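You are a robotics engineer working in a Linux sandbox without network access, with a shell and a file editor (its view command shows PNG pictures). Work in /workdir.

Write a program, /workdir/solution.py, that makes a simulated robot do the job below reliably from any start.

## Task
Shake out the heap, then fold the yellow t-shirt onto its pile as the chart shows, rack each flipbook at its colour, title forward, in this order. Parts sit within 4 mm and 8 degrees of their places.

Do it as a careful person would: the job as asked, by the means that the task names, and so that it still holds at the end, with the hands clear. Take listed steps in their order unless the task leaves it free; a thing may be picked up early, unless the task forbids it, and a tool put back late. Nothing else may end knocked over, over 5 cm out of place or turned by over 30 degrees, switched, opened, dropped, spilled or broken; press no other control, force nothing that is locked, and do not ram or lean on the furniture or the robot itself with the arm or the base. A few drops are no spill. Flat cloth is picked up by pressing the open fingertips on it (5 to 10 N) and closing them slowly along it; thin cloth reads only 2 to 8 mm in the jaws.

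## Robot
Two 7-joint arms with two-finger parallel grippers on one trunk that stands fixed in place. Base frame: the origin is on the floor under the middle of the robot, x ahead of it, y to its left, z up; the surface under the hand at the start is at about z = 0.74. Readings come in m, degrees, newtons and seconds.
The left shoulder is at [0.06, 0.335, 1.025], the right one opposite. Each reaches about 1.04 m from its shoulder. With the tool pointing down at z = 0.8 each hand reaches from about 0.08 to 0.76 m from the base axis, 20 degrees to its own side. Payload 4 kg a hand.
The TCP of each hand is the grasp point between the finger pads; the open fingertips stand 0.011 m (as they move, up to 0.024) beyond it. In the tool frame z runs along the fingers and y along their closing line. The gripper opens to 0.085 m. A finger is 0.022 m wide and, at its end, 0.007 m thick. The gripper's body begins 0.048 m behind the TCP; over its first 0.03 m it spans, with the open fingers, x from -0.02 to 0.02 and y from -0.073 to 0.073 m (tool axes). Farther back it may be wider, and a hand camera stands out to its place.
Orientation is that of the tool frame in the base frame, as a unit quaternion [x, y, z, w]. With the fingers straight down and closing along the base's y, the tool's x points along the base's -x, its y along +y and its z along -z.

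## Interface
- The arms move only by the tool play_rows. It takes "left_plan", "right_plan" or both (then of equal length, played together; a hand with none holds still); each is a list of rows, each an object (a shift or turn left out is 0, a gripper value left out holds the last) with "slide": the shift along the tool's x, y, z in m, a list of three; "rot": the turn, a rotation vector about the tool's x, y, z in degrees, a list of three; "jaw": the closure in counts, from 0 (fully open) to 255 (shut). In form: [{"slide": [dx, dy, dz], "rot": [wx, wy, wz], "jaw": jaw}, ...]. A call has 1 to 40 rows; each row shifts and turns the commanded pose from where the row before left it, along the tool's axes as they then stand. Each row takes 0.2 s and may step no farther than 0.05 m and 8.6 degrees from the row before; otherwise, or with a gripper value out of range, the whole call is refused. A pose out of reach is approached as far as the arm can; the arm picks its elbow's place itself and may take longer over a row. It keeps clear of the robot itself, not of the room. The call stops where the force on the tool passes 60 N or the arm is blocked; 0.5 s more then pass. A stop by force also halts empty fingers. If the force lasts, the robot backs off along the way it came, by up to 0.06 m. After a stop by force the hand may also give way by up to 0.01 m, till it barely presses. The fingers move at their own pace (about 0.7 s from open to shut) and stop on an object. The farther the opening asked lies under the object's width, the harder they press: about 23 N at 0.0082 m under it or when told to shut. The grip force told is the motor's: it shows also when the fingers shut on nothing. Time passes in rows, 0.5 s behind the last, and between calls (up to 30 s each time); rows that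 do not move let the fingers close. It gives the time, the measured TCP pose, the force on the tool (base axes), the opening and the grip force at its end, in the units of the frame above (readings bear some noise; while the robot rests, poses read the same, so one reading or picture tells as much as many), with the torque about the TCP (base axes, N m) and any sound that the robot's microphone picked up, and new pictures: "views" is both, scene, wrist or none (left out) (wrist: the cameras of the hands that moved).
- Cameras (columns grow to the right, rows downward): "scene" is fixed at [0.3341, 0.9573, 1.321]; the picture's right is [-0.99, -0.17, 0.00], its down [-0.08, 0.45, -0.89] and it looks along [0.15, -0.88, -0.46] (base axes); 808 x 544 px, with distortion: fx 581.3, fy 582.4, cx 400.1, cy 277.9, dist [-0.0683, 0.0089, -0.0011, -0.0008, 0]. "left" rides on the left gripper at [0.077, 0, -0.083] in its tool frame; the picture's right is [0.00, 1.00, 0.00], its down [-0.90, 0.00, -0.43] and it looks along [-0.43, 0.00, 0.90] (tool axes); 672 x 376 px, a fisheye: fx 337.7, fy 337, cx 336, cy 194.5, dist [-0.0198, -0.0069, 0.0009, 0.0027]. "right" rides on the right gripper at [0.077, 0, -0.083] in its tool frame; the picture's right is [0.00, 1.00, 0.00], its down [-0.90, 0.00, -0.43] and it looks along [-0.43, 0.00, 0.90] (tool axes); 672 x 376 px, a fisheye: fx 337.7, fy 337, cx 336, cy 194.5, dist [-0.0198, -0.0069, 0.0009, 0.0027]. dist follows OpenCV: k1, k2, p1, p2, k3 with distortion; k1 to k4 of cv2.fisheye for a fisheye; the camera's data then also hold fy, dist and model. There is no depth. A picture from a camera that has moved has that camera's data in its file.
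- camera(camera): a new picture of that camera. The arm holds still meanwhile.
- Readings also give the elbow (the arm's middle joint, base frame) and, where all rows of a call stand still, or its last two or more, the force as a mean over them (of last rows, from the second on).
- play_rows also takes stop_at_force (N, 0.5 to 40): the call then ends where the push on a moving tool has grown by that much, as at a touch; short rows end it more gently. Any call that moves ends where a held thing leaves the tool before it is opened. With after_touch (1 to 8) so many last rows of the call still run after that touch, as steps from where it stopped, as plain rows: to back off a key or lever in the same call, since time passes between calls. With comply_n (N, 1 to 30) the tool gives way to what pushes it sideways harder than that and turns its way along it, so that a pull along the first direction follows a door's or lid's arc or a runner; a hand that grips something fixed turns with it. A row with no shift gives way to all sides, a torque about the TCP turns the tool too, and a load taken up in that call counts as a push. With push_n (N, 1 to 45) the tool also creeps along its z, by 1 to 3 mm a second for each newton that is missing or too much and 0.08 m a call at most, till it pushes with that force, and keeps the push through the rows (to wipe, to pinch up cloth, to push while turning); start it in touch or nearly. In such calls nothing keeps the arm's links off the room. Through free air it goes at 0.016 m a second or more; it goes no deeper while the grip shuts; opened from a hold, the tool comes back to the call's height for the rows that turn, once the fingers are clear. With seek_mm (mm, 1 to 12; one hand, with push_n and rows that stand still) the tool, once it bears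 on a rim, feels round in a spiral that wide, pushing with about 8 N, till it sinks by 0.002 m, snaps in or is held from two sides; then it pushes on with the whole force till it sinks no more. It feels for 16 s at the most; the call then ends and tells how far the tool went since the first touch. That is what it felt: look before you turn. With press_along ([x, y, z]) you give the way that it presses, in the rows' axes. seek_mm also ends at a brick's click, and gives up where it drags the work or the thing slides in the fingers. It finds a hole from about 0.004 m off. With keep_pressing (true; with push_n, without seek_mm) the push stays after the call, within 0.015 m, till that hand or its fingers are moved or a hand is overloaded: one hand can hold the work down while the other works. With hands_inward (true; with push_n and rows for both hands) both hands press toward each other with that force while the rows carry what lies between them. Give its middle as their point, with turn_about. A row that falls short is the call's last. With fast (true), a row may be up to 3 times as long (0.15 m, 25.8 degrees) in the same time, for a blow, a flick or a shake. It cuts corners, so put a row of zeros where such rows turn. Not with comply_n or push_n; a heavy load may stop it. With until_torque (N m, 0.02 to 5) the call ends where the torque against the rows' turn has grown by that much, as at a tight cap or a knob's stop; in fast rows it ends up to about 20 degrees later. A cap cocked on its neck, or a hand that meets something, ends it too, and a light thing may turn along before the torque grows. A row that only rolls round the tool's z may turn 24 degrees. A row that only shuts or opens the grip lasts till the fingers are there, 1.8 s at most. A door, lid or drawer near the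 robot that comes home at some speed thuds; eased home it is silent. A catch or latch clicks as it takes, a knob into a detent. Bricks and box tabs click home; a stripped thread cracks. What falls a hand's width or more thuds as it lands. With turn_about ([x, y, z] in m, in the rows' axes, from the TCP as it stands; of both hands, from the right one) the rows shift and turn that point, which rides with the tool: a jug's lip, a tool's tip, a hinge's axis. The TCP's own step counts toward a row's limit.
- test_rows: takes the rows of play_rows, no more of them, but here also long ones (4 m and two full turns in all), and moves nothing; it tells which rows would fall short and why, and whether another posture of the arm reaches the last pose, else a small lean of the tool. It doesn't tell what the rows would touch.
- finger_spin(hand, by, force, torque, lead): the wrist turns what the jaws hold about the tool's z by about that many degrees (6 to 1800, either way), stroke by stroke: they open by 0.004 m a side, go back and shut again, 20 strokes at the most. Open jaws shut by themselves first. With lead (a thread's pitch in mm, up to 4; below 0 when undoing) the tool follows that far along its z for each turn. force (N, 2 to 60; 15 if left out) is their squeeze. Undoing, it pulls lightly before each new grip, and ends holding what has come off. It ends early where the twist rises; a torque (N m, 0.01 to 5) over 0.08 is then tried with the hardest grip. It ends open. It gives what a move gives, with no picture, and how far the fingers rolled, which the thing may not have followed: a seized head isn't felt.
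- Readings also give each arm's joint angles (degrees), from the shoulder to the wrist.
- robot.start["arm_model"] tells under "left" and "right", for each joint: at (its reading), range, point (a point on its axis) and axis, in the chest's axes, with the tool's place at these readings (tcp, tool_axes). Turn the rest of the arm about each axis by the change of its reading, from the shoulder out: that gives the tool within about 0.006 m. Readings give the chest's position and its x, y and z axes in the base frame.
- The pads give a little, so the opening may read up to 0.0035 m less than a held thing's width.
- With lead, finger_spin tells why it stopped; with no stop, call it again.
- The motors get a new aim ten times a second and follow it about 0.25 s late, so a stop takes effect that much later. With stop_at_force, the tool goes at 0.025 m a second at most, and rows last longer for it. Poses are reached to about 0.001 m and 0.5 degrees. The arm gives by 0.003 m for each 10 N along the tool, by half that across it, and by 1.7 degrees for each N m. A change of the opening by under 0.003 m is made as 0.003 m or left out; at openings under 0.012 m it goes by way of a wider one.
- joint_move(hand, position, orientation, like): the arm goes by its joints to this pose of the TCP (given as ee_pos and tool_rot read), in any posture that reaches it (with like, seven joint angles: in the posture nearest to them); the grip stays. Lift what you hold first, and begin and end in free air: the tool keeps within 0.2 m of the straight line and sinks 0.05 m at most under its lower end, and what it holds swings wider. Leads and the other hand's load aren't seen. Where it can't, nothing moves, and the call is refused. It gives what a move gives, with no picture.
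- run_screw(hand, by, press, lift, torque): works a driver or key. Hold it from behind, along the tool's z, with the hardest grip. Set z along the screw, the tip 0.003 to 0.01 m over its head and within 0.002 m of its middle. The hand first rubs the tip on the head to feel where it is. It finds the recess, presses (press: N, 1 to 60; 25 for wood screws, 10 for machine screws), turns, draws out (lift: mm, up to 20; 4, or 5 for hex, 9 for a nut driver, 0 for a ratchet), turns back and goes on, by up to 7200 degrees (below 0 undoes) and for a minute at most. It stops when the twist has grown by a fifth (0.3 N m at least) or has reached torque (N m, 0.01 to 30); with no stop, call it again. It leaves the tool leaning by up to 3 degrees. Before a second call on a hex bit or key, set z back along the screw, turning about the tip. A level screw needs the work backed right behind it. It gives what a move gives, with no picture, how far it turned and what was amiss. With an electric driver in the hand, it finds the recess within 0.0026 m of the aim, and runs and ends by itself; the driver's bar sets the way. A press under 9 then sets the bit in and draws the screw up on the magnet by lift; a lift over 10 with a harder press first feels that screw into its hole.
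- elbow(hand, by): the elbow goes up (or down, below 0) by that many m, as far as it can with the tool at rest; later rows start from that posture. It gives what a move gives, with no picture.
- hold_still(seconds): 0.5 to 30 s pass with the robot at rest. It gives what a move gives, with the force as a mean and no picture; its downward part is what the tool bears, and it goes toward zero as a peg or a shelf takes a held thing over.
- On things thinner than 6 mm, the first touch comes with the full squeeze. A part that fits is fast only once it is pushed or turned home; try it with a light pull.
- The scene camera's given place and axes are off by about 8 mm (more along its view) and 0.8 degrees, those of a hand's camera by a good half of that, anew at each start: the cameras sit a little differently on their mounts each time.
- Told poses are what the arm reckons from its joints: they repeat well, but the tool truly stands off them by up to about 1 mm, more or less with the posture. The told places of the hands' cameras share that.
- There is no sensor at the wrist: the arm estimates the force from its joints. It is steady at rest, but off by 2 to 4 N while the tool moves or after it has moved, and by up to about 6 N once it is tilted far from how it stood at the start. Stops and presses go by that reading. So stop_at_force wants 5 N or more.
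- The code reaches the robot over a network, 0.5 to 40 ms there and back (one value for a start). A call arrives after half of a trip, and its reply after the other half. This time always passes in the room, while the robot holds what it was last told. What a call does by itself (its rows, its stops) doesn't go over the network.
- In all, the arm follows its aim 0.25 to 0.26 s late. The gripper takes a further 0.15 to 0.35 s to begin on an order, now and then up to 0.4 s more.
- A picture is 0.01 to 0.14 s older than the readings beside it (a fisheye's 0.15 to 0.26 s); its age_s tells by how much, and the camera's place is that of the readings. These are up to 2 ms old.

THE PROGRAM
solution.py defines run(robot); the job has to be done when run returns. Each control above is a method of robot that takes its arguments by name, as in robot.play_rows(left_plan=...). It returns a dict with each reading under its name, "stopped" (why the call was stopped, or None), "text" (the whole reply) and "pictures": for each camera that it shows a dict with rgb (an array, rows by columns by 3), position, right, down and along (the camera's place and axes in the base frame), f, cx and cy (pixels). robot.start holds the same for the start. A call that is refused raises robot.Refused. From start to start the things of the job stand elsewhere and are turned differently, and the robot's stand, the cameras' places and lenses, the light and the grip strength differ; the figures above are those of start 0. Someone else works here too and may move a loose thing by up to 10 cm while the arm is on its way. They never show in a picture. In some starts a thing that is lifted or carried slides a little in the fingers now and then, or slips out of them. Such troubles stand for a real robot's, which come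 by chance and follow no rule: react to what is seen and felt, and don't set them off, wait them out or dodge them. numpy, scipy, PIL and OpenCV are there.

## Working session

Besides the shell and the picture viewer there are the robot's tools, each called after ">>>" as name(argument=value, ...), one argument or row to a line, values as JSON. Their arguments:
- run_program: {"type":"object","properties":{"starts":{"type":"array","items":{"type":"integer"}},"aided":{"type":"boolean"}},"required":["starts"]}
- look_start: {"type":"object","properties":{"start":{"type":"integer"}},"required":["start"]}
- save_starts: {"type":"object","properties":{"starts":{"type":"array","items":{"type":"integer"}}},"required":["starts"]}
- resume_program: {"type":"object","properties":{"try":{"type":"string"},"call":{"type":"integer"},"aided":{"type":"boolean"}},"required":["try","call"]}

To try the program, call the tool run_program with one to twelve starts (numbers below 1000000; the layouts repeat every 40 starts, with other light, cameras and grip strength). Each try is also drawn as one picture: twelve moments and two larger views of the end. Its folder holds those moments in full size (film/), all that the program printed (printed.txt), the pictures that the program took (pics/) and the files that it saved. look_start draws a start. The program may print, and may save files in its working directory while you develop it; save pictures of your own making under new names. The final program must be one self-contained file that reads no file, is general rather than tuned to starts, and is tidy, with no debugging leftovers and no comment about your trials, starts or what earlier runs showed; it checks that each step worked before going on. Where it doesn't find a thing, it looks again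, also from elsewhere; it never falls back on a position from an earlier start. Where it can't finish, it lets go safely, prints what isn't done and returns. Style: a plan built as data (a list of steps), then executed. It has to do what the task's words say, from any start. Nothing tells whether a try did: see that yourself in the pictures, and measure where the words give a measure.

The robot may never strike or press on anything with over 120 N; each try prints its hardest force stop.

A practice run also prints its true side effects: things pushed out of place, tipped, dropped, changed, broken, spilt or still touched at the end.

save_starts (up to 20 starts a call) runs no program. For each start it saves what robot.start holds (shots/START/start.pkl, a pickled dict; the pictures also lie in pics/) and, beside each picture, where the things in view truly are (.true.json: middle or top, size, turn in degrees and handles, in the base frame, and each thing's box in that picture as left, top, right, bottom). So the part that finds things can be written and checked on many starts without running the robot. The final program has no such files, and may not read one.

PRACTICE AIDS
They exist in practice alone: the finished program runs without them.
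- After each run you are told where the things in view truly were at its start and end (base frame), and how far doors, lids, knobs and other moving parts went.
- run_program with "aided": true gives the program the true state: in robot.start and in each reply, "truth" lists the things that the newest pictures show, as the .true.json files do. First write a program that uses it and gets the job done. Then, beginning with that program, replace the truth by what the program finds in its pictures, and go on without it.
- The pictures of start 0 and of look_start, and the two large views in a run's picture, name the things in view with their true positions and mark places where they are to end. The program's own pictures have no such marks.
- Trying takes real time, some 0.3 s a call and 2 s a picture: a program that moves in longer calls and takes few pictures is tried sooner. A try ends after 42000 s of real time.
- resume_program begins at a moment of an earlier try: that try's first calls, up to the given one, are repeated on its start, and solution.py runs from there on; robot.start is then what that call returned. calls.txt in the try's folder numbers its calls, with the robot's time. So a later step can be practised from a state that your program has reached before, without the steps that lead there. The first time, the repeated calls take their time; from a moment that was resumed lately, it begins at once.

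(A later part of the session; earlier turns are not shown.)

```bash
cd /workdir; cat src/parts/66_fold.py src/parts/90_plan.py; cat solution.py; cat src/hook.py
```

```text
# ---------------------------------------------------------------- folding and stacking

SLEEVE_AT, HEM_OVERLAP = 0.13, 0.022
TWO_HANDED_HEM = False
STROKE = False


def look_at_shirt(job, ahead, height=0.5, z=TABLE + 0.01):
    shape = observe(job, job.shirt.point(ahead), height=height, z=z)
    if shape is None:
        raise Trouble("the shirt is not where it was")
    job.last_seen = shape.centre
    return shape


def side_moves(job, side, sleeve, corner):
    """Share a side between the hands: the far hand takes the hem's corner or, if that is too far, the sleeve."""
    near, far = HANDS[::side]

    def move(hand, points, inward, lean):
        heading = job.shirt.heading - SIDE[hand] * inward
        return *points, (heading, lean_for(hand, points, heading, lean))

    across = {hand: abs(bearing(hand, job.shirt.point(SLEEVE_AT)) - job.shirt.heading) for hand in HANDS}
    for inward in (20, 28, 36):
        reaching = move(far, corner, inward, 15)
        if reaching[2][1] <= 20 + inward:
            return {near: move(near, sleeve, max(20, 2 * across[near] - 90), 20), far: reaching}
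    return {far: move(far, sleeve, across[far] + 6, 40), near: move(near, corner, 10, 25)}


def fold_over(job, side, moves, clear):
    """Pinch the shirt's side and carry it over in arcs; `moves` gives each hand's start, end and grip."""
    grips, arcs = {}, {}
    for hand, (start, end, (heading, lean)) in moves.items():
        grips[hand] = start, facing(heading, lean)
        arcs[hand] = []
        for share in np.arange(1, 7) / 6:
            height = 0.37 * np.linalg.norm(end - start) * np.sin(np.pi * share) + 0.02 * share
            spot = (start + end) / 2 + (start - end) / 2 * np.cos(np.pi * share) + height * UP
            turned = heading + 1.5 * share * (job.shirt.heading - heading)
            upright = share * abs(heading - job.shirt.heading) / 170
            arcs[hand].append(within_reach(hand, spot, tilted(facing(turned), heading, lean * (1 - upright))))
    pinch(job, grips, clear=clear)
    carry(job, arcs)
    release(job, {hand: -side * 0.02 * job.shirt.axes[:, 1] for hand in moves}, jaw=185)


def fold_alone(job, side, start, end, lean, clear):
    """Carry one point of a side over, with the hand that reaches it best."""
    leans = {hand: lean_for(hand, [start, end], job.shirt.heading, lean) for hand in HANDS}
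    hand = min(HANDS, key=lambda hand: leans[hand] - 15 * (SIDE[hand] == side))
    fold_over(job, side, {hand: (start, end, (job.shirt.heading, leans[hand]))}, clear)


def room_beside(job, side):
    """How far from the shirt's middle a hand can pinch a sleeve, clear of the books or the pile's board."""
    spot = job.shirt.point(SLEEVE_AT)
    if side > 0:
        return -job.rack.local(spot)[1] - 0.07 - 0.082
    return job.pile.local(spot)[1] - BESIDE_PILE


def fold_side(job, side):
    """Fold one side in by its sleeve and its hem corner, both at once."""
    shirt = job.shirt
    wanted = np.clip(2 * FOLDED_HALF - job.edges.get(-side, FOLDED_HALF), 0.082, 0.1)
    shape = look_at_shirt(job, 0.21)
    start = min(job.sleeves[side] - 0.008, room_beside(job, side), 0.2)
    sleeve = [shirt.point(SLEEVE_AT, side * across) for across in (start, 2 * (wanted + 0.008) - start)]
    hem_at = shape.end_edge(shirt, side * 0.125, 1) - 0.02
    tucked = shirt.point(hem_at - 0.014, -side * HEM_OVERLAP)
    corner = [shirt.point(hem_at, side * (shape.side_edge(shirt, hem_at, side) - 0.01)), tucked]
    print("side grips", [move[2] for move in side_moves(job, side, sleeve, corner).values()])
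    fold_over(job, side, side_moves(job, side, sleeve, corner), 0.0015)
    for tucks in range(3):
        shape = look_at_shirt(job, 0.21)
        edges = [shape.side_edge(shirt, at, side) for at in (0.07, 0.13, 0.22, 0.31, hem_at)]
        print("edges", side, round(start, 3), round(wanted, 3), np.round(edges, 3))
        if max(edges[:2]) > wanted + 0.022:
            raise Trouble("the sleeve did not fold in")
        if edges[-1] < wanted and max(edges) < wanted + 0.022:
            job.edges[side] = np.median(edges[:3])
            return
        if tucks < 2:
            across = min(2 * edges[-1] - BODY_HALF + 0.008, edges[-1] - 0.008)
            fold_alone(job, side, shirt.point(hem_at, side * across), tucked, 20, 0.0025)
    raise Trouble("the hem's corner would not fold in")


def fold_hem(job):
    """Take the hem where the side flaps lie on it and lay it down below the collar, turning it over."""
    shape, shirt = look_at_shirt(job, 0.21), job.shirt
    collar, hem = shape.end_edge(shirt, 0.0, -1, 0.07), shape.end_edge(shirt, 0.0, 1, 0.04)
    start = hem - 0.019
    end = collar + 2 * (FOLDED_LONG + 0.004) - (hem - collar) + 0.019
    first = (shape.side_edge(shirt, start - 0.011, 1) - shape.side_edge(shirt, start - 0.011, -1)) / 2
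    last = (job.edges[1] - job.edges[-1]) / 2
    hands = HANDS if TWO_HANDED_HEM else [min(HANDS, key=lambda hand: abs(bearing(hand, shirt.point(start)) + SIDE[hand] * 35))]
    offset, lean = (0.045, 40) if TWO_HANDED_HEM else (0.0, 20)
    grips, arcs = {}, {}
    for hand in hands:
        side = SIDE[hand]
        point, heading = shirt.point(start, first + side * offset), shirt.heading - side * 45
        grips[hand] = point, facing(heading, lean_for(hand, [point], heading, lean))
        arcs[hand] = []
        for share in vec(25, 50, 75, 100, 125, 150, 165, 180) / 180:
            ahead = (start + end) / 2 + (start - end) / 2 * np.cos(np.pi * share)
            height = 0.4 * (start - end) * np.sin(np.pi * share) + 0.03 * share
            axes = tilted(facing(heading - side * 75 * share), heading - side * 40 * min(1, 1.5 * share), lean)
            spot = shirt.point(ahead, first + (last - first) * share + side * offset, TABLE + height)
            arcs[hand].append(within_reach(hand, spot, axes))
    pinch(job, grips, jaw=125, clear=0.003)
    carry(job, arcs)
    release(job, {hand: shirt.axes @ vec(-0.02, 0, 0) for hand in hands}, jaw=175)


def stack_shirt(job):
    """Lift the folded shirt by the corners of its fold and lay it, turned over, on the pile."""
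    shape = look_at_shirt(job, 0.12, 0.4, TABLE + 0.02)
    packet, length, width = box_of(shape, job.shirt.heading)
    print("packet", packet.origin, packet.heading, length, width, shape.area / length / width)
    if abs(length - FOLDED_LONG) > 0.03 or abs(width - 2 * FOLDED_HALF) > 0.03:
        raise Trouble("the folded shirt is not of the chart's size")
    points = {}
    for hand, side in SIDE.items():
        across = side * (shape.side_edge(packet, length / 2 - 0.035, side) - 0.026)
        points[hand] = packet.point(shape.end_edge(packet, across, 1) - 0.011, across)
    half = np.linalg.norm(points["left"] - points["right"]) / 2 + 0.001
    fold = Frame((points["left"] + points["right"]) / 2, packet.heading)
    splay = {"left": 28, "right": 24}

    def both(frame, ahead, z):
        return {hand: within_reach(hand, frame.point(ahead, side * half, z),
                                   facing(frame.heading - side * 90, splay[hand])) for hand, side in SIDE.items()}

    pile, reach = job.pile, length / 2
    cruise = PILE_TOP + length + 0.02
    lift = [both(fold, -0.03, TABLE + 0.08), both(fold, -0.1, TABLE + 0.17), both(fold, -0.13, cruise)]
    lay = [both(pile, reach + 0.025, cruise), both(pile, reach + 0.025, cruise),
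           both(pile, reach + 0.025, PILE_TOP + length - 0.012), both(pile, reach - 0.025, PILE_TOP + length - 0.067),
           both(pile, 0.065 - reach, PILE_TOP + 0.045), both(pile, 0.017 - reach, PILE_TOP + 0.014)]
    grips = {}
    for hand, side in SIDE.items():
        heading = packet.heading - side * 90
        grips[hand] = points[hand], facing(heading, lean_for(hand, [points[hand]], heading, splay[hand]))
    pinch(job, grips, jaw=140, clear=0.004)
    carry(job, {hand: [station[hand] for station in lift + lay[:2]] for hand in HANDS})
    job.rig.follow({hand: [station[hand] for station in lay[2:]] for hand in HANDS}, step=0.035)
    check_hold(job)
    release(job, {hand: pile.axes @ (vec(-0.04, 0, -0.008) if STROKE else vec(-0.012, SIDE[hand] * 0.005, 0)) for hand in HANDS}, jaw=160)
    park(job, "left")
    shape = look_at_pile(job, pile, PILE_TOP + 0.01)
    local = pile.local(shape.outline)
    print("stacked", local.min(0), local.max(0))
# ---------------------------------------------------------------- the plan

def clear_hands(job):
    for hand in HANDS:
        park(job, hand)


# A step is tried up to `tries` times, each time from the step named `again_from`.
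Step = namedtuple("Step", "name action needs tries again_from", defaults=(None,))

FIND_RACK, FIND_PILE = "find the rack", "find the pile"
SPREAD = "shake the shirt out and spread it face down"
LEFT_IN, RIGHT_IN, HEM_UP = "fold the left side in", "fold the right side in", "fold the hem up"
BOOKS = [f"rack the book of pocket {slot + 1}" for slot in range(len(DOTS))]

PLAN = [
    Step(FIND_RACK, survey_rack, None, 2),
    Step(FIND_PILE, survey_pile, FIND_RACK, 2),
    Step(SPREAD, spread_shirt, FIND_PILE, 4),
    Step(LEFT_IN, partial(fold_side, side=1), SPREAD, 3, SPREAD),
    Step(RIGHT_IN, partial(fold_side, side=-1), LEFT_IN, 3, SPREAD),
    Step(HEM_UP, fold_hem, RIGHT_IN, 3, SPREAD),
    Step("turn the shirt over onto its pile", stack_shirt, HEM_UP, 3, SPREAD),
    *(Step(name, partial(rack_book, slot=slot), FIND_RACK, 4) for slot, name in enumerate(BOOKS)),
    Step("check the rack", check_rack, FIND_RACK, 2, BOOKS[0]),
    Step("take the hands clear", clear_hands, FIND_PILE, 2),
]


def execute(job, plan):
    """Run the steps in order; returns the names of those that are not done."""
    names = [step.name for step in plan]
    done, failures, index = {None}, Counter(), 0
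    while index < len(plan):
        step = plan[index]
        index += 1
        done.discard(step.name)
        if step.needs not in done or failures[step.name] >= step.tries:
            continue
        try:
            step.action(job)
            done.add(step.name)
        except Trouble as trouble:
            print(f"Trouble at '{step.name}': {trouble}")
            let_go(job)
            failures[step.name] += 1
            if failures[step.name] < step.tries:
                index = names.index(step.again_from or step.name)
    return [name for name in names if name not in done]


def run(robot):
    undone = execute(Job(robot), PLAN)
    print("Not done: " + "; ".join(undone) if undone else "All steps are done.")
import sys; sys.path.insert(0,'/workdir/src')
from hook import *
def shots(job, tag):
    rig, pile = job.rig, job.pile; vs = []
    t = pile.point(0, 0, PILE_TOP + 0.02)
    for a, l, h, hd in ((-0.03, 0, 0.3, 0), (-0.12, 0, 0.22, 0), (0, 0.2, 0.16, -80), (0, -0.2, 0.16, 80), (-0.02, 0.08, 0.28, -20), (-0.02, -0.08, 0.28, 20)):
        try:
            rig.travel('right', *sight('right', t + pile.axes @ vec(a, l, h), t, pile.heading + hd)); rig.settle(); v = rig.look('right'); vs.append(dict(v.__dict__))
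        except Trouble as e: log('shot', e)
    pickle.dump(vs, open(f'stereo_{tag}.pkl', 'wb'))
def pat(job):
    rig, pile = job.rig, job.pile
    shots(job, 'a')
    for a, l in ((-0.085, 0.0), (-0.085, 0.055), (-0.085, -0.055), (0, 0)):
        p = pile.point(a, l, PILE_TOP + 0.02); ax = facing(pile.heading, lean_for('right', [p], pile.heading))
        if (a, l) == (-0.085, 0): rig.travel('right', *tips_at(p, ax, 0.1))
        rig.follow({'right': [(*tips_at(p, ax, c), 200) for c in (0.05, 0.05, 0.0, 0.0)]}); log('PAT', rig.force('right'))
        rig.follow({'right': [(*tips_at(p, ax, c), 200) for c in (0.06,)]})
    rig.move({'right': (*tips_at(p, ax, 0.15), OPEN)})
    shots(job, 'b')
def run(robot):
    s = start_no()
    main.TWO_HANDED_HEM = s in (7, 0, 19, 22); main.STROKE = s in (13, 2, 3, 22, 37)
    install(); watch(130); job = Job(robot)
    plan = PLAN[:7] + [Step('pat', pat if s in (7, 13, 39, 3, 28, 24) else partial(shots, tag='a'), PLAN[6].name, 1)] + (PLAN[7:] if s in (39, 31, 37, 2, 19, 0) else [])
    try: log('UNDONE', execute(job, stepped(plan)))
    except Exception: log(traceback.format_exc())
"""dev logging around main"""
import sys, os, time, builtins, json, pickle, traceback
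sys.path.insert(0, '/workdir/src')
import numpy as np, cv2
np.set_printoptions(precision=4, suppress=True, linewidth=200)
import main
from main import *
_log = None
def log(*a):
    global _log
    if _log is None: _log = open('log.txt', 'a')
    builtins.print(*a, file=_log, flush=True)
def start_no(): return int(os.getcwd().split('start')[-1].split('_')[0])
def run_no(): return int(os.path.basename(os.getcwd()).split('_')[0])
N = [0]
def install():
    main.print = log
    inner = main.Rig.call
    def call(self, control, **kw):
        t = time.time(); f = sys._getframe(1); names = []
        while f and len(names) < 5:
            if f.f_code.co_filename.endswith(('main.py', 'solution.py')): names.append(f.f_code.co_name)
            f = f.f_back
        try: out = inner(self, control, **kw)
        except main.Trouble as e:
            log('   REFUSED', control, '<'.join(names), str(e)[:300]); raise
        N[0] += 1
        extra = {k: v for k, v in out.items() if not k.startswith(('left_', 'right_', 'chest', 'left j', 'right j')) and k not in ('text', 'truth', 'pictures', 'time', 'stopped', 'taken')}
        log(N[0], control, kw.get('camera', ''), '<'.join(names), 't %.1f' % self.state['time'], 'real %.0f' % (time.time() - t), out.get('stopped') or '', extra or '')
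        for h in main.HANDS:
            if h + '_plan' in kw or kw.get('hand') == h:
                log('      ', h[0], self.pose(h)[0], 'F', self.state[h + '_ft_force'], 'op', self.state[h + '_opening'], self.state[h + '_gripper_force'], 'q', np.round(self.state[h + '_joint angles']).astype(int).tolist())
        if control == 'camera':
            for t_ in out.get('truth') or []:
                if t_['name'] == 'yellow t-shirt': log('       TRUTH', {k: v for k, v in t_.items() if k not in ('name', 'box')})
        return out
    main.Rig.call = call
def load(path, mount=None):
    d = json.load(open(path[:-4] + '.json')); d['rgb'] = cv2.imread(path)[:, :, ::-1].copy()
    return main.View(d, np.zeros(6) if mount is None else mount)
def truth(s):
    T = []
    for c in ('scene', 'left', 'right'):
        try: d = json.load(open(f'/workdir/shots/{s % 40}/pics/000_{c}.true.json'))
        except OSError: continue
        T += [t for t in d['things'] if not any(u['centre'] == t['centre'] for u in T)]
    return T
def show(path, ims, cols, flip=True):
    ims = [np.clip(i * (255 if i.dtype == bool else 1), 0, 255).astype(np.uint8) for i in ims]
    if flip: ims = [i[::-1, ::-1] for i in ims]
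    import cam; cam.save(path, [np.ascontiguousarray(i) for i in ims], cols)
class TimeUp(Exception): pass
def watch(limit_min, scene=('pinch', 'carry', 'release')):
    """scene pictures after cloth moves, overlays of every shape, and a wall-clock limit"""
    t0 = time.time(); K = [0]
    def wrap_(name):
        f = getattr(main, name)
        def g(job, *a, **k):
            if name == 'pinch' and time.time() - t0 > 60 * limit_min: raise TimeUp()
            try: return f(job, *a, **k)
            finally:
                who = sys._getframe(1).f_code.co_name
                if who != 'shake':
                    rgb = job.rig.call('camera', camera='scene')['pictures']['scene']['rgb']
                    cv2.imwrite('s%03d_%s_%s.jpg' % (N[0], who, name), rgb[:, :, ::-1])
        setattr(main, name, g)
    for n in scene: wrap_(n)
    ys = main.yellow_shapes
    def shapes(views, patch):
        out = ys(views, patch)
        im = views[-1].sample(patch.points)[0].copy()
        for sh in out:
            l = patch.frame.local(sh.outline)
            im[np.round((l[:, 0] - patch.ahead[0]) / patch.pitch).astype(int), np.round((l[:, 1] - patch.left[0]) / patch.pitch).astype(int)] = (0, 0, 255)
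        im = np.clip(im, 0, 255).astype(np.uint8)[::-1, ::-1, ::-1].copy()
        cv2.putText(im, '%d@%d' % (start_no(), N[0]), (3, 14), 0, 0.5, (0, 0, 255), 1)
        cv2.imwrite('o%03d.png' % N[0], im)
        pickle.dump(([dict(v.__dict__) for v in views], (patch.frame.origin, patch.frame.heading, patch.ahead[-1], patch.left[-1], patch.z, patch.pitch)), open('v%03d.pkl' % N[0], 'wb'))
        return out
    main.yellow_shapes = shapes
def save_job(job):
    pickle.dump(dict({k: v for k, v in job.__dict__.items() if k != 'rig'}, mounts=job.rig.mounts), open('job%03d.pkl' % N[0], 'wb'))
def load_job(job, path):
    d = pickle.load(open(path, 'rb')); job.rig.mounts.update(d.pop('mounts')); job.__dict__.update(d)
def stepped(plan):
    def w(st):
        def f(job):
            log('STEP', st.name, N[0]); save_job(job); st.action(job)
        return st._replace(action=f)
    return [w(s) for s in plan]
def reshape(path):
    vs, (o, h, a, l, z, p) = pickle.load(open(path, 'rb')); views = []
    for d in vs: v = main.View.__new__(main.View); v.__dict__.update(d); views.append(v)
    return views, main.Patch(main.Frame(o, h), a, l, z, p)
```

```bash
cd /workdir; cat src/parts/50_findshirt.py src/parts/60_survey.py
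```

```text
# ---------------------------------------------------------------- finding the shirt and the pile

class Shape:
    """The outline of a piece of yellow cloth, seen from above."""

    def __init__(self, patch, mask, views=()):
        self.patch, self.mask, self.views = patch, mask, views
        contours = cv2.findContours(mask.astype(np.uint8), cv2.RETR_EXTERNAL, cv2.CHAIN_APPROX_NONE)[0]
        columns, rows = max(contours, key=len)[:, 0].T
        self.outline = patch.point(rows, columns)
        self.inside = patch.points[mask]
        self.centre = self.inside.mean(0)
        self.area = mask.sum() * patch.pitch ** 2

    def side_edge(self, frame, ahead, side, band=0.01):
        """How far the cloth reaches to one side of the frame's axis, that far along it."""
        local = frame.local(self.outline)
        across = side * local[np.abs(local[:, 0] - ahead) < band, 1]
        return across.max() if len(across) else 0.0

    def end_edge(self, frame, left, end, band=0.01):
        """How far along the frame's axis the cloth's far (+1) or near (-1) end lies."""
        local = frame.local(self.outline)
        along = end * local[np.abs(local[:, 1] - left) < band, 0]
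        return end * along.max() if len(along) else 0.0

    def straightened(self, frame, stations):
        """The frame moved onto the line midway between the cloth's sides at these stations."""
        middles = [(self.side_edge(frame, at, 1, 0.004) - self.side_edge(frame, at, -1, 0.004)) / 2 for at in stations]
        slope, offset = np.polyfit(stations, middles, 1)
        return frame.moved(0.0, offset, np.degrees(np.arctan(slope)))

    def farthest(self, point):
        return self.outline[np.linalg.norm((self.outline - point)[:, :2], axis=1).argmax()]

    def inset(self, tip, by):
        """A point that far into the cloth from a tip of its outline."""
        near = self.inside[np.linalg.norm((self.inside - tip)[:, :2], axis=1) < 0.05]
        return at_height(tip + by * unit(at_height(near.mean(0) - tip, 0.0)), TABLE)


def yellow_shapes(views, patch):
    """The pieces of cloth that the views agree on, largest first."""
    shown, denied = np.zeros((2, *patch.points.shape[:2]), bool)
    for view in views:
        colours, seen = view.sample(patch.points)
        tint, light = tint_of(cv2.GaussianBlur(colours, (0, 0), 0.7)), colours.sum(-1)
        seen &= light > 70
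        plain = seen & (tint < 0.7)
        if plain.any():
            wood = np.median(tint[plain & (light >= np.percentile(light[plain], 60))])
            glare = np.clip((colours[..., 1] - 215) / 40, 0, 1)
            yellow = tint > np.maximum(wood + 0.38 - 0.25 * glare, 0.43)
            shown |= seen & yellow
            denied |= seen & ~yellow
    labels, count = ndimage.label(ndimage.binary_opening(shown & ~denied, np.ones((3, 3))))
    masks = [ndimage.binary_fill_holes(labels == label) for label in range(1, count + 1)
             if np.sum(labels == label) * patch.pitch ** 2 > 0.011]
    return sorted((Shape(patch, mask, views) for mask in masks), key=lambda shape: -shape.area)


def on_grey(shape):
    """The share of a shape's surroundings that is grey board."""
    ring = ndimage.binary_dilation(shape.mask, iterations=7) & ~ndimage.binary_dilation(shape.mask, iterations=2)
    colours, seen = shape.views[0].sample(shape.patch.points)
    grey = (tint_of(colours) < 0.15) & (colours.sum(-1) < 560)
    return np.sum(grey & ring & seen) / max(1, np.sum(ring & seen))


def box_of(shape, heading):
    """The frame, length and width of the smallest rectangle round a shape, turned near `heading`."""
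    boxes = []
    for by in np.arange(-30, 30.1, 0.5):
        frame = Frame(shape.centre, heading + by)
        local = frame.local(shape.outline)
        low, high = local.min(0), local.max(0)
        boxes.append((frame.moved(*(low + high) / 2), *(high - low)))
    return min(boxes, key=lambda box: box[1] * box[2])


def find_hem(shape, heading):
    """The frame in the middle of the hem, pointing out of the shirt, if the hem end lies flat and free."""
    fits = []
    for by in range(-50, 51, 2):
        frame = Frame(shape.centre, heading + by)
        ahead, left = frame.local(shape.outline).T
        front = np.median(ahead[ahead > ahead.max() - 0.025])
        end = ahead > front - 0.09
        middle, half = (left[end].max() + left[end].min()) / 2, np.ptp(left[end]) / 2
        miss = np.minimum(np.abs(ahead[end] - front), np.abs(np.abs(left[end] - middle) - BODY_HALF))
        fits.append((np.sqrt(np.mean(miss ** 2)) + 0.3 * abs(half - BODY_HALF), frame.moved(front, middle)))
    miss, hem = min(fits, key=lambda fit: fit[0])
    print("hem miss", miss)
    return hem if miss < 0.013 else None


def shows_print(shape, frame):
    """Whether the drawing on the shirt's front shows, given the frame at its collar."""
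    patch = Patch(frame.moved(0.165), 0.06, 0.055, shape.patch.z, 0.001)
    shares = []
    for view in shape.views:
        colours, seen = view.sample(patch.points)
        light = cv2.GaussianBlur(colours[..., :2].sum(-1), (0, 0), 0.8)
        lines = light < 0.86 * cv2.morphologyEx(light, cv2.MORPH_CLOSE, np.ones((7, 7), np.uint8))
        shares.append(np.sum(lines & seen) / max(1, seen.sum()))
    print("print share", shares)
    return max(shares) > 0.012


def flat_frame(shape, hem):
    """The frame from the collar toward the hem, if the whole body lies flat and both sleeves are out."""
    frame = shape.straightened(hem.moved(-SHIRT_LONG), np.linspace(0.25, 0.39, 8))
    collar = np.mean([shape.end_edge(frame, side * 0.05, -1, 0.02) for side in (1, -1)])
    frame = frame.moved(collar)
    length = shape.end_edge(frame, 0.0, 1, 0.1)
    shoulders = [shape.end_edge(frame, side * 0.11, -1) for side in (1, -1)]
    sleeves = [shape.side_edge(frame, 0.13, side, 0.04) for side in (1, -1)]
    waist = [shape.side_edge(frame, at, side) for at in (0.25, 0.32) for side in (1, -1)]
    print("flat?", length, np.round(shoulders, 3), np.round(sleeves, 3), np.round(waist, 3), frame.origin, frame.heading)
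    whole = abs(length - SHIRT_LONG) < 0.022 and max(shoulders) < 0.06 and min(sleeves) > BODY_HALF - 0.012
    return frame if whole and np.ptp(waist) < 0.025 else None
# ---------------------------------------------------------------- survey

class Job:
    """The robot and what has been found out about the work."""

    def __init__(self, robot):
        self.rig = Rig(robot)
        self.rack = self.colours = self.pile = None
        self.work = None        # frame of the free table, where the collar is to lie
        self.shirt = None       # frame of the spread shirt, from its collar toward its hem
        self.last_seen = None   # where to look for the shirt first
        self.sleeves = {}       # how far each sleeve reaches from the shirt's middle
        self.edges = {}         # how far each folded side lies from the shirt's middle
        self.holding = set()    # the hands that have cloth in them


def nearer_hand(point):
    return min(HANDS, key=lambda hand: np.linalg.norm(point - SHOULDER[hand]))


def look_down(job, hand, frame, height):
    target = frame.point(0.0)
    job.rig.travel(hand, *sight(hand, target + height * UP, target, frame.heading))
    job.rig.settle()
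    return job.rig.look(hand)


def calibrate_over(job, hand, target, overview):
    """Picture a spot from several sides and fit the camera's mount to those pictures."""
    views = [overview]
    for ahead, left, height, heading in ((0, 0.11, 0.28, -70), (0.03, 0.06, 0.25, -30), (0, 0, 0.32, 0),
                                         (0.06, -0.05, 0.25, 30), (0, -0.11, 0.28, 70)):
        job.rig.travel(hand, *sight(hand, target + vec(ahead, left, height), target, heading))
        job.rig.settle()
        views.append(job.rig.look(hand))
    calibrate(views)
    print(hand, "mount", job.rig.mounts[hand])


def overviews(job, hand):
    """Pictures from high above one place after another on a hand's side of the table."""
    for ahead, aside in ((0.53, 0.31), (0.5, 0.6), (0.5, 0.02), (0.75, 0.3), (0.36, 0.3)):
        yield look_down(job, hand, Frame(vec(ahead, SIDE[hand] * aside)), 0.52)


def survey_rack(job):
    for view in overviews(job, "left"):
        rough = spot_rack(view)
        if rough:
            job.work = rough.moved(-0.236, -0.35)
            park(job, "right")
            calibrate_over(job, "left", rough.point(-0.05, 0, TABLE + 0.05), view)
            measured = measure_rack(look_down(job, "left", rough.moved(-0.03), 0.34), spot_rack(view) or rough)
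            if measured and all(colour is not None for colour in measured[1]):
                job.rack, job.colours = measured
                return
    raise Trouble("the rack is not to be seen")


def look_at_pile(job, around, z):
    view = look_down(job, "right", around.moved(-0.025), 0.4)
    shapes = yellow_shapes([view], Patch(around, 0.17, 0.16, z, 0.001))
    return min(shapes, key=lambda shape: np.linalg.norm(around.local(shape.centre)), default=None)


def survey_pile(job):
    park(job, "left")
    for view in overviews(job, "right"):
        shapes = yellow_shapes([view], Patch(Frame(view.place), 0.4, 0.65, PILE_TOP - 0.015, 0.002))
        rough = max(shapes, key=on_grey, default=None)
        if rough is None or on_grey(rough) < 0.4:
            continue
        calibrate_over(job, "right", rough.centre + vec(0.04, 0, 0), view)
        pile = Frame(rough.centre)
        for _ in range(2):
            shape = look_at_pile(job, pile, PILE_TOP - 0.012)
            pile, length, width = box_of(shape, 0.0) if shape else (pile, 0.0, 0.0)
        print("pile", pile.origin, pile.heading, length, width)
        if abs(length - FOLDED_LONG) < 0.04 and abs(width - 2 * FOLDED_HALF) < 0.04:
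            job.pile = pile
            job.last_seen = next((other.centre for other in shapes if other is not rough), pile.point(0.3))
            job.work = work_frame(job)
            return
    raise Trouble("the pile is not to be seen")


def work_frame(job):
    """The free table between pile and rack: midway, but with room for a hand beside the books."""
    gap = -job.rack.local(job.pile.origin)[1]
    return job.rack.moved(-0.236, -np.clip(gap / 2 - 0.005, 0.328, 0.36))


def park(job, hand):
    """Take a hand out to its own side of the work, unless it is there already."""
    place = job.rig.pose(hand)[0]
    if SIDE[hand] * job.work.local(place)[1] < 0.3 or place[2] < TABLE + 0.2:
        spot = job.work.point(0.22, SIDE[hand] * 0.38, TABLE + 0.3)
        job.rig.travel(hand, *within_reach(hand, spot, facing(0, 15), give=0.2))


def hide_furniture(job, view):
    view.hide(job.pile, 0.13, 0.108, PILE_TOP)
    view.hide(job.rack.moved(-0.076), 0.165, 0.08, BOARD_TOP + BOOK_TALL)
    return view


def observe(job, focus, offsets=(0.0,), height=0.5, z=TABLE + 0.008):
    """The shirt's shape from above `focus`, or None; several sideways offsets see round the fingers."""
    eye = nearer_hand(focus)
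    park(job, OTHER[eye])
    views = []
    for left in offsets:
        views.append(hide_furniture(job, look_down(job, eye, Frame(focus).moved(-0.02, left), height)))
    shapes = yellow_shapes(views, Patch(Frame(focus), 0.36, 0.42, z, 0.002))
    return shapes[0] if shapes else None


def find_shirt(job):
    """The shirt's shape, wherever it lies."""
    foci = [job.last_seen] + [job.work.point(*spot) for spot in ((0.2, 0), (0.45, -0.35), (0.45, 0.1), (0.2, 0.45))]
    for focus in foci:
        for _ in range(3):
            shape = observe(job, focus, (0.11, -0.11), z=TABLE + 0.004)
            if shape is None:
                break
            job.last_seen = shape.centre
            if np.linalg.norm((shape.centre - focus)[:2]) < 0.11:
                return shape
            focus = shape.centre
    raise Trouble("the shirt is not to be seen")
```

```bash
cd /workdir; cat src/parts/40_findrack.py src/parts/70_books.py; ls; nproc
```

```text
# ---------------------------------------------------------------- finding the rack and the books

def shades(colours):
    """Colours as brightness (at half weight) and two opponent tints, all logarithmic."""
    red, green, blue = np.moveaxis(np.log(np.asarray(colours, np.float32) + 16.0), -1, 0)
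    return np.stack([(red + green + blue) / 6.0, red - green, (red + green) / 2.0 - blue], -1)


def disc(radius):
    span = np.arange(-int(radius) - 1, int(radius) + 2)
    return np.clip(radius + 0.5 - np.hypot(span[:, None], span[None, :]), 0, 1).astype(np.float32)


def dot_contrast(view, patch):
    """How much a dot-sized disc at each point differs from the plain wood to both sides of it."""
    colours, seen = view.sample(patch.points)
    kernel = disc(DOT_RADIUS / patch.pitch)
    mean = cv2.filter2D(shades(colours), -1, kernel / kernel.sum())
    gap = round(2.6 * DOT_RADIUS / patch.pitch)
    before, after = np.roll(mean, gap, 1), np.roll(mean, -gap, 1)
    contrast = np.linalg.norm(mean - (before + after) / 2, axis=-1) - np.linalg.norm(before - after, axis=-1)
    wooden = np.minimum(before[..., 2], after[..., 2]) > 0.05
    return np.maximum(contrast, 0.0) * (seen & wooden)


def spot_rack(view):
    """The rack's frame, roughly, from its pattern of six dots; None if the view does not show it."""
    best, pitch = (0.0, None), 0.002
    for heading in range(-30, 31, 5):
        frame = Frame(view.place, heading)
        patches = [Patch(frame, 0.36, 0.6, z, pitch) for z in DOTS[::2, 2]]
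        maps = [ndimage.maximum_filter(dot_contrast(view, patch), 3) for patch in patches]
        scores = np.sort([np.roll(maps[i // 2], -np.round(dot[:2] / pitch).astype(int), (0, 1))
                          for i, dot in enumerate(DOTS)], 0)
        score = scores[:3].mean(0) * (scores[0] > 0.02)
        if score.max() > best[0]:
            cell = np.unravel_index(score.argmax(), score.shape)
            best = (score.max(), Frame(patches[0].point(*cell), heading))
    return best[1] if best[0] > 0.15 else None


def measure_rack(view, rack):
    """The rack's exact frame and its dots' colours (None where one is hidden), or None."""
    places, colours = {}, [None] * len(DOTS)
    for i, dot in enumerate(DOTS):
        patch = Patch(rack.moved(*dot[:2]), 0.014, 0.032, dot[2], 0.0004)
        near = np.hypot(patch.ahead[:, None], patch.left[None, :]) < 0.009
        contrast = dot_contrast(view, patch) * near
        if contrast.max() < 0.12:
            continue
        row, column = np.unravel_index(contrast.argmax(), contrast.shape)
        patch = Patch(Frame(patch.point(row, column), rack.heading), 0.0085, 0.012, dot[2], 0.0004)
        sample = view.sample(patch.points)[0]
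        radius = np.hypot(patch.ahead[:, None], patch.left[None, :])
        colour, wood = np.median(sample[radius < 0.003], 0), np.median(sample[:, [0, -1]], (0, 1))
        inside = (sample - wood) @ (colour - wood) > 0.5 * np.sum((colour - wood) ** 2)
        inside = ndimage.binary_opening(inside & (radius < 0.0085), disc(10) > 0.5)
        if 0.7 < inside.sum() * patch.pitch ** 2 / (np.pi * DOT_RADIUS ** 2) < 1.3:
            places[i], colours[i] = patch.point(*ndimage.center_of_mass(inside))[:2], colour
    if len(places) < 4:
        return None
    model, found = DOTS[list(places)], np.array(list(places.values()))

    def misses(pose):
        return (Frame(pose, pose[2]).point(*model.T)[:, :2] - found).ravel()

    fit = least_squares(misses, [*rack.origin[:2], rack.heading], loss="cauchy", f_scale=0.0007,
                        x_scale=[0.001, 0.001, 1.0])
    return (Frame(fit.x, fit.x[2]), colours) if np.median(np.abs(fit.fun)) < 0.0015 else None


def book_face_score(view, patch, colour):
    """How well an even, sharply bounded face of a book's colour and cross-section fits at each point."""
    sample, seen = view.sample(patch.points)
    shade = shades(sample)
    thick, wide = round(BOOK_THICK / patch.pitch / 2), round(BOOK_WIDE / patch.pitch / 2)
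    rim = round(0.002 / patch.pitch)
    inner = (2 * (wide - rim) + 1, 2 * (thick - rim) + 1)
    mean = cv2.blur(shade, inner)
    unevenness = np.sum(cv2.blur(shade ** 2, inner) - mean ** 2, -1)
    edges = []
    for axis, half, strip in ((0, thick, (inner[0], rim | 1)), (1, wide, (rim | 1, inner[1]))):
        band = cv2.blur(shade, strip)
        step = np.linalg.norm(np.roll(band, rim, axis) - np.roll(band, -rim, axis), axis=-1)
        edges += [np.log(np.roll(step, side * half, axis) + 0.02) for side in (1, -1)]
    mismatch = np.sum((mean - shades(colour)) ** 2, -1) / 0.45 ** 2
    visible = cv2.blur(seen.astype(np.float32), inner) > 0.5
    return np.exp(np.mean(edges, 0) - mismatch) / (1.0 + unevenness / 0.08 ** 2) * visible


def find_book(view, around, reach, colour, top):
    """The frame of the top face, at height `top`, of the upright book of this colour; or None."""
    found = around
    for span, pitch, turns in ((reach, 0.001, range(-12, 13, 4)), ((0.002, 0.002), 0.0004, np.arange(-3, 3.1, 0.75))):
        fits = []
        for by in turns:
            patch = Patch(found.moved(0, 0, by), span[0] + 0.012, span[1] + 0.034, top, pitch)
            within = (np.abs(patch.ahead[:, None]) <= span[0]) & (np.abs(patch.left[None, :]) <= span[1])
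            score = book_face_score(view, patch, colour) * within
            cell = np.unravel_index(score.argmax(), score.shape)
            fits.append((score[cell], Frame(patch.point(*cell), patch.frame.heading)))
        best, found = max(fits, key=lambda fit: fit[0])
    return found if best > 0.13 else None
# ---------------------------------------------------------------- racking the books

BOOK_JAW, BOOK_GRIP_DEPTH = 48, 0.012


def pocket_of(job, slot):
    """The frame of a pocket and the height of its floor."""
    ahead, left, dot_z = DOTS[slot]
    return job.rack.moved(ahead + DOT_TO_POCKET, left), dot_z - 0.001


def filled_pockets(job):
    """Look down on the rack, bring its place up to date and tell which pockets hold their books."""
    view = look_down(job, "left", job.rack.moved(0.02), 0.37)
    measured = measure_rack(view, job.rack)
    if measured:
        job.rack = measured[0]
    pockets = [pocket_of(job, slot) for slot in range(len(DOTS))]
    return [find_book(view, pocket, (0.012, 0.007), colour, floor + BOOK_TALL) is not None
            for (pocket, floor), colour in zip(pockets, job.colours)]


def find_standing_book(job, slot):
    for ahead, left in ((-0.15, 0.0), (-0.1, 0.0), (-0.15, -0.12), (-0.15, 0.12)):
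        view = look_down(job, "left", job.rack.moved(ahead, left), 0.37)
        book = find_book(view, job.rack.moved(-0.16, left), (0.09, 0.09), job.colours[slot], BOARD_TOP + BOOK_TALL)
        if book:
            return book
    raise Trouble("the book is not to be seen")


def seat_book(job, seat, axes, pocket):
    """Lower the held book into a pocket, trying to either side where it meets the rim."""
    rig = job.rig
    for ahead, left in ((0, 0), (0.004, 0), (-0.004, 0), (0, 0.002), (0, -0.002), (0.009, 0), (-0.009, 0)):
        spot = seat + pocket.axes @ vec(ahead, left, 0)
        rig.move({"left": (spot + (POCKET_DEPTH + 0.012) * UP, axes)}, step=0.03)
        for force in (10, 14):
            rig.move({"left": (spot - 0.002 * UP, axes)}, stop_at_force=force)
            short = rig.pose("left")[0][2] - seat[2]
            print("short", short)
            if short < POCKET_DEPTH / 2:
                return True
        rig.move({"left": rig.shifted("left", 0.008 * UP)})
    return False


def carry_book(job, slot, book):
    rig = job.rig
    pocket, floor = pocket_of(job, slot)
    held = BOOK_TALL - BOOK_GRIP_DEPTH
    grip, seat = book.point(0, 0, BOARD_TOP + held), pocket.point(0, 0, floor + held)
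    cruise = max(BOARD_TOP, floor - 0.02) + BOOK_TALL + 0.015 + held
    lean = lean_for("left", [at_height(seat, cruise - FINGER_TIP)], pocket.heading)
    take, put = facing(book.heading, lean), facing(pocket.heading, lean)
    rig.travel("left", grip + 0.1 * UP, take)
    rig.follow({"left": [(grip + 0.04 * UP, take, BOOK_JAW)] * 2})
    if rig.move({"left": (grip, take)}, stop_at_force=10):
        raise Trouble("the fingers met something beside the book")
    rig.jaws({"left": SHUT})
    if abs(rig.opening("left") - BOOK_WIDE) > 0.006:
        raise Trouble("the book is not in the fingers")
    way = [(grip + 0.025 * UP, take), (at_height(grip, cruise), take), (at_height(seat, cruise), put)]
    rig.follow({"left": way + [(seat + 0.04 * UP, put)]}, step=0.03)
    seated = seat_book(job, seat, put, pocket)
    if not seated:
        rig.follow({"left": way[::-1]}, step=0.03)
        rig.move({"left": (grip, take)}, stop_at_force=12)
    rig.jaws({"left": BOOK_JAW + 12})
    rig.follow({"left": [rig.shifted("left", 0.07 * UP), (*rig.shifted("left", 0.08 * UP), OPEN)]})
    if not seated:
        raise Trouble("the book would not go into its pocket")


def rack_book(job, slot):
    if not filled_pockets(job)[slot]:
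        carry_book(job, slot, find_standing_book(job, slot))


def check_rack(job):
    filled = filled_pockets(job)
    if not all(filled):
        raise Trouble(f"{filled.count(False)} of the pockets lack their books")
pics
runs
shots
solution.py
src
start0
tmp
2
```

```bash
cd /workdir; ls runs | tail -30; ls runs/024_start7 | head -100; cat tmp/t8.py; cat tmp/t7.py; cat tmp/t11.py
```

```text
021_start18
021_start2
021_start31
021_start37
022_start2
022_start28
022_start31
022_start33
022_start37
022_start7
023_start1
023_start13
023_start2
023_start28
023_start31
023_start39
023_start6
023_start7
024_start0
024_start13
024_start19
024_start2
024_start22
024_start24
024_start28
024_start3
024_start31
024_start37
024_start39
024_start7
calls.txt
film
film.png
job000.pkl
job022.pkl
job046.pkl
job106.pkl
job123.pkl
job140.pkl
job153.pkl
job172.pkl
log.txt
o025.png
o043.png
o046.png
o052.png
o065.png
o086.png
o106.png
o109.png
o123.png
o126.png
o140.png
o143.png
o157.png
o172.png
pics
printed.txt
s058_shake_out_pinch.jpg
s060_shake_out_carry.jpg
s063_shake_out_carry.jpg
s071_shake_out_pinch.jpg
s073_hang_and_lay_carry.jpg
s076_hang_and_lay_carry.jpg
s079_hang_and_lay_release.jpg
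s091_lay_by_hem_pinch.jpg
s093_lay_by_hem_carry.jpg
s096_lay_by_hem_carry.jpg
s099_lay_by_hem_release.jpg
s114_fold_over_pinch.jpg
s116_fold_over_carry.jpg
s119_fold_over_release.jpg
s131_fold_over_pinch.jpg
s133_fold_over_carry.jpg
s136_fold_over_release.jpg
s148_fold_hem_pinch.jpg
s150_fold_hem_carry.jpg
s153_fold_hem_release.jpg
s162_stack_shirt_pinch.jpg
s164_stack_shirt_carry.jpg
s168_stack_shirt_release.jpg
solution.py
stereo_a.pkl
stereo_b.pkl
v025.pkl
v043.pkl
v046.pkl
v052.pkl
v065.pkl
v086.pkl
v106.pkl
v109.pkl
v123.pkl
v126.pkl
v140.pkl
v143.pkl
v157.pkl
v172.pkl
import sys; sys.path.insert(0,'/workdir/src')
from hook import *
import glob, re
# crop scene pictures round the right/left hand: run starts pattern
run=sys.argv[1]; starts=sys.argv[2].split(','); pats=sys.argv[3].split(','); half=float(sys.argv[4]); size=int(sys.argv[5])
ims=[]
for pat in pats:
  for s in starts:
    pt,_,ix=pat.partition(':')
    fs=sorted(glob.glob(f'runs/{run}_start{s}/s*{pt}*.jpg')); f=fs[int(ix or -1)]; n=int(os.path.basename(f)[1:4])
    L=open(f'runs/{run}_start{s}/log.txt').read(); m=re.search(r"\n%d camera scene[^\n]*\n\s+TRUTH (\{.*\})"%n,L)
    d=json.load(open(sorted(glob.glob(f'runs/{run}_start{s}/pics/*scene.json'))[0]))
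    if m: c=vec(*eval(m.group(1))['centre'])
    else:
        c=vec(*map(float,re.findall(r"\n\s+[lr] \[(.*?)\]",L[:L.index('\n%d camera scene'%n)])[-1].split()))
    A=np.array([d['right'],d['down'],d['along']]); q=A@(c-d['position']); u,v=d['cx']+d['f']*q[0]/q[2],d['cy']+d['f']*q[1]/q[2]; r=d['f']*half/q[2]
    im=cv2.imread(f)[:,:,::-1]; k=size/(2*r)
    im=cv2.warpAffine(im,np.array([[k,0,size/2-k*u],[0,k,size*0.42-k*v]]),(size,int(size*0.8)),flags=cv2.INTER_CUBIC); cv2.putText(im,f'{s} {n}',(3,14),0,0.5,(255,0,0),1); ims.append(im)
show('tmp/m.png',ims,int(sys.argv[6]) if len(sys.argv)>6 else len(starts),flip=False)
import sys; sys.path.insert(0,'/workdir/src')
from hook import *
import glob
run=sys.argv[1]; starts=sys.argv[2].split(','); idx=list(map(int,sys.argv[3].split(','))); hw=float(sys.argv[4]); hl=float(sys.argv[5]); res=float(sys.argv[6])
ims=[]
for i in idx:
  for s in starts:
    f=sorted(glob.glob(f'runs/{run}_start{s}/v*.pkl'))[i]; views,patch=reshape(f)
    sh=yellow_shapes(views,patch); c=sh[0].centre if sh else patch.frame.origin
    p=Patch(Frame(c),hl,hw,patch.z,res); im=views[0].sample(p.points)[0]
    g=im.mean(2); im=im+1.5*(g-cv2.GaussianBlur(g,(0,0),4))[...,None]
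    im=np.clip(im*min(1,215/np.percentile(im[...,0],70)),0,255).astype(np.uint8)[::-1,::-1].copy(); cv2.putText(im,s+' '+f[-7:-4],(3,14),0,0.5,(255,0,0),1); ims.append(im)
show('tmp/m.png',ims,int(sys.argv[7]) if len(sys.argv)>7 else len(starts),flip=False)
import sys; sys.path.insert(0,'/workdir/src')
from hook import *
import glob,re
def mk(d):
    v=main.View.__new__(main.View); v.__dict__.update(d); return v
def heights(views,frame,zs,ha=0.15,hl=0.125,pitch=0.001):
    C=[]
    for z in zs:
        p=Patch(frame,ha,hl,z,pitch); G=[]
        for v in views:
            c,seen=v.sample(p.points); g=c[...,:2].mean(2); g=cv2.GaussianBlur(g,(0,0),0.7)-cv2.GaussianBlur(g,(0,0),3); G.append(g/np.sqrt(cv2.GaussianBlur(g*g,(0,0),4)+0.5)*seen)
        C.append(sum(cv2.GaussianBlur(a*b,(0,0),4) for a,b in itertools.combinations(G,2)))
    C=np.array(C); return zs[C.argmax(0)],C.max(0)
if __name__=='__main__':
  ims=[]
  for s in sys.argv[2].split(','):
    d=f'runs/{sys.argv[1]}_start{s}'; job=pickle.load(open(sorted(glob.glob(d+'/job*.pkl'))[-1],'rb'))
    views=reshape(sorted(glob.glob(d+'/v*.pkl'))[-1])[0]+[mk(x) for x in pickle.load(open(d+'/stereo_a.pkl','rb'))[:2]]
    H,c=heights(views,job['pile'],np.arange(0.735,0.86,0.001))
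    im=cv2.applyColorMap(np.clip((H-PILE_TOP+0.01)/0.06*255,0,255).astype(np.uint8),cv2.COLORMAP_TURBO)[:,:,::-1].copy()
    cv2.rectangle(im,(125-91,150-110),(125+91,150+110),(255,255,255),1)
    core=H[150-85:150+75,125-65:125+65]-PILE_TOP
    print(s,np.round(1000*np.percentile(core,[2,10,50,90,98])), 'profile',np.round(1000*(np.median(H[:,95:155],1)[40:260:10]-PILE_TOP)).astype(int).tolist())
    im=im[::-1,::-1].copy(); cv2.putText(im,s,(3,14),0,0.5,(255,255,255),1); ims.append(im)
  show('tmp/m.png',ims,4,flip=False)
```

```bash
cd /workdir; python3 tmp/t8.py 024 7,13,0,28 "hang_and_lay_carry:0,hang_and_lay_release:0,lay_by_hem_carry:0,lay_by_hem_release:0" 0.36 380; cp tmp/m.png tmp/m1.png; python3 tmp/t7.py 024 7,13,0,28,39,3 4,5 0.3 0.28 0.002 6; cp tmp/m.png tmp/m2.png
```

```text
(no output)
```

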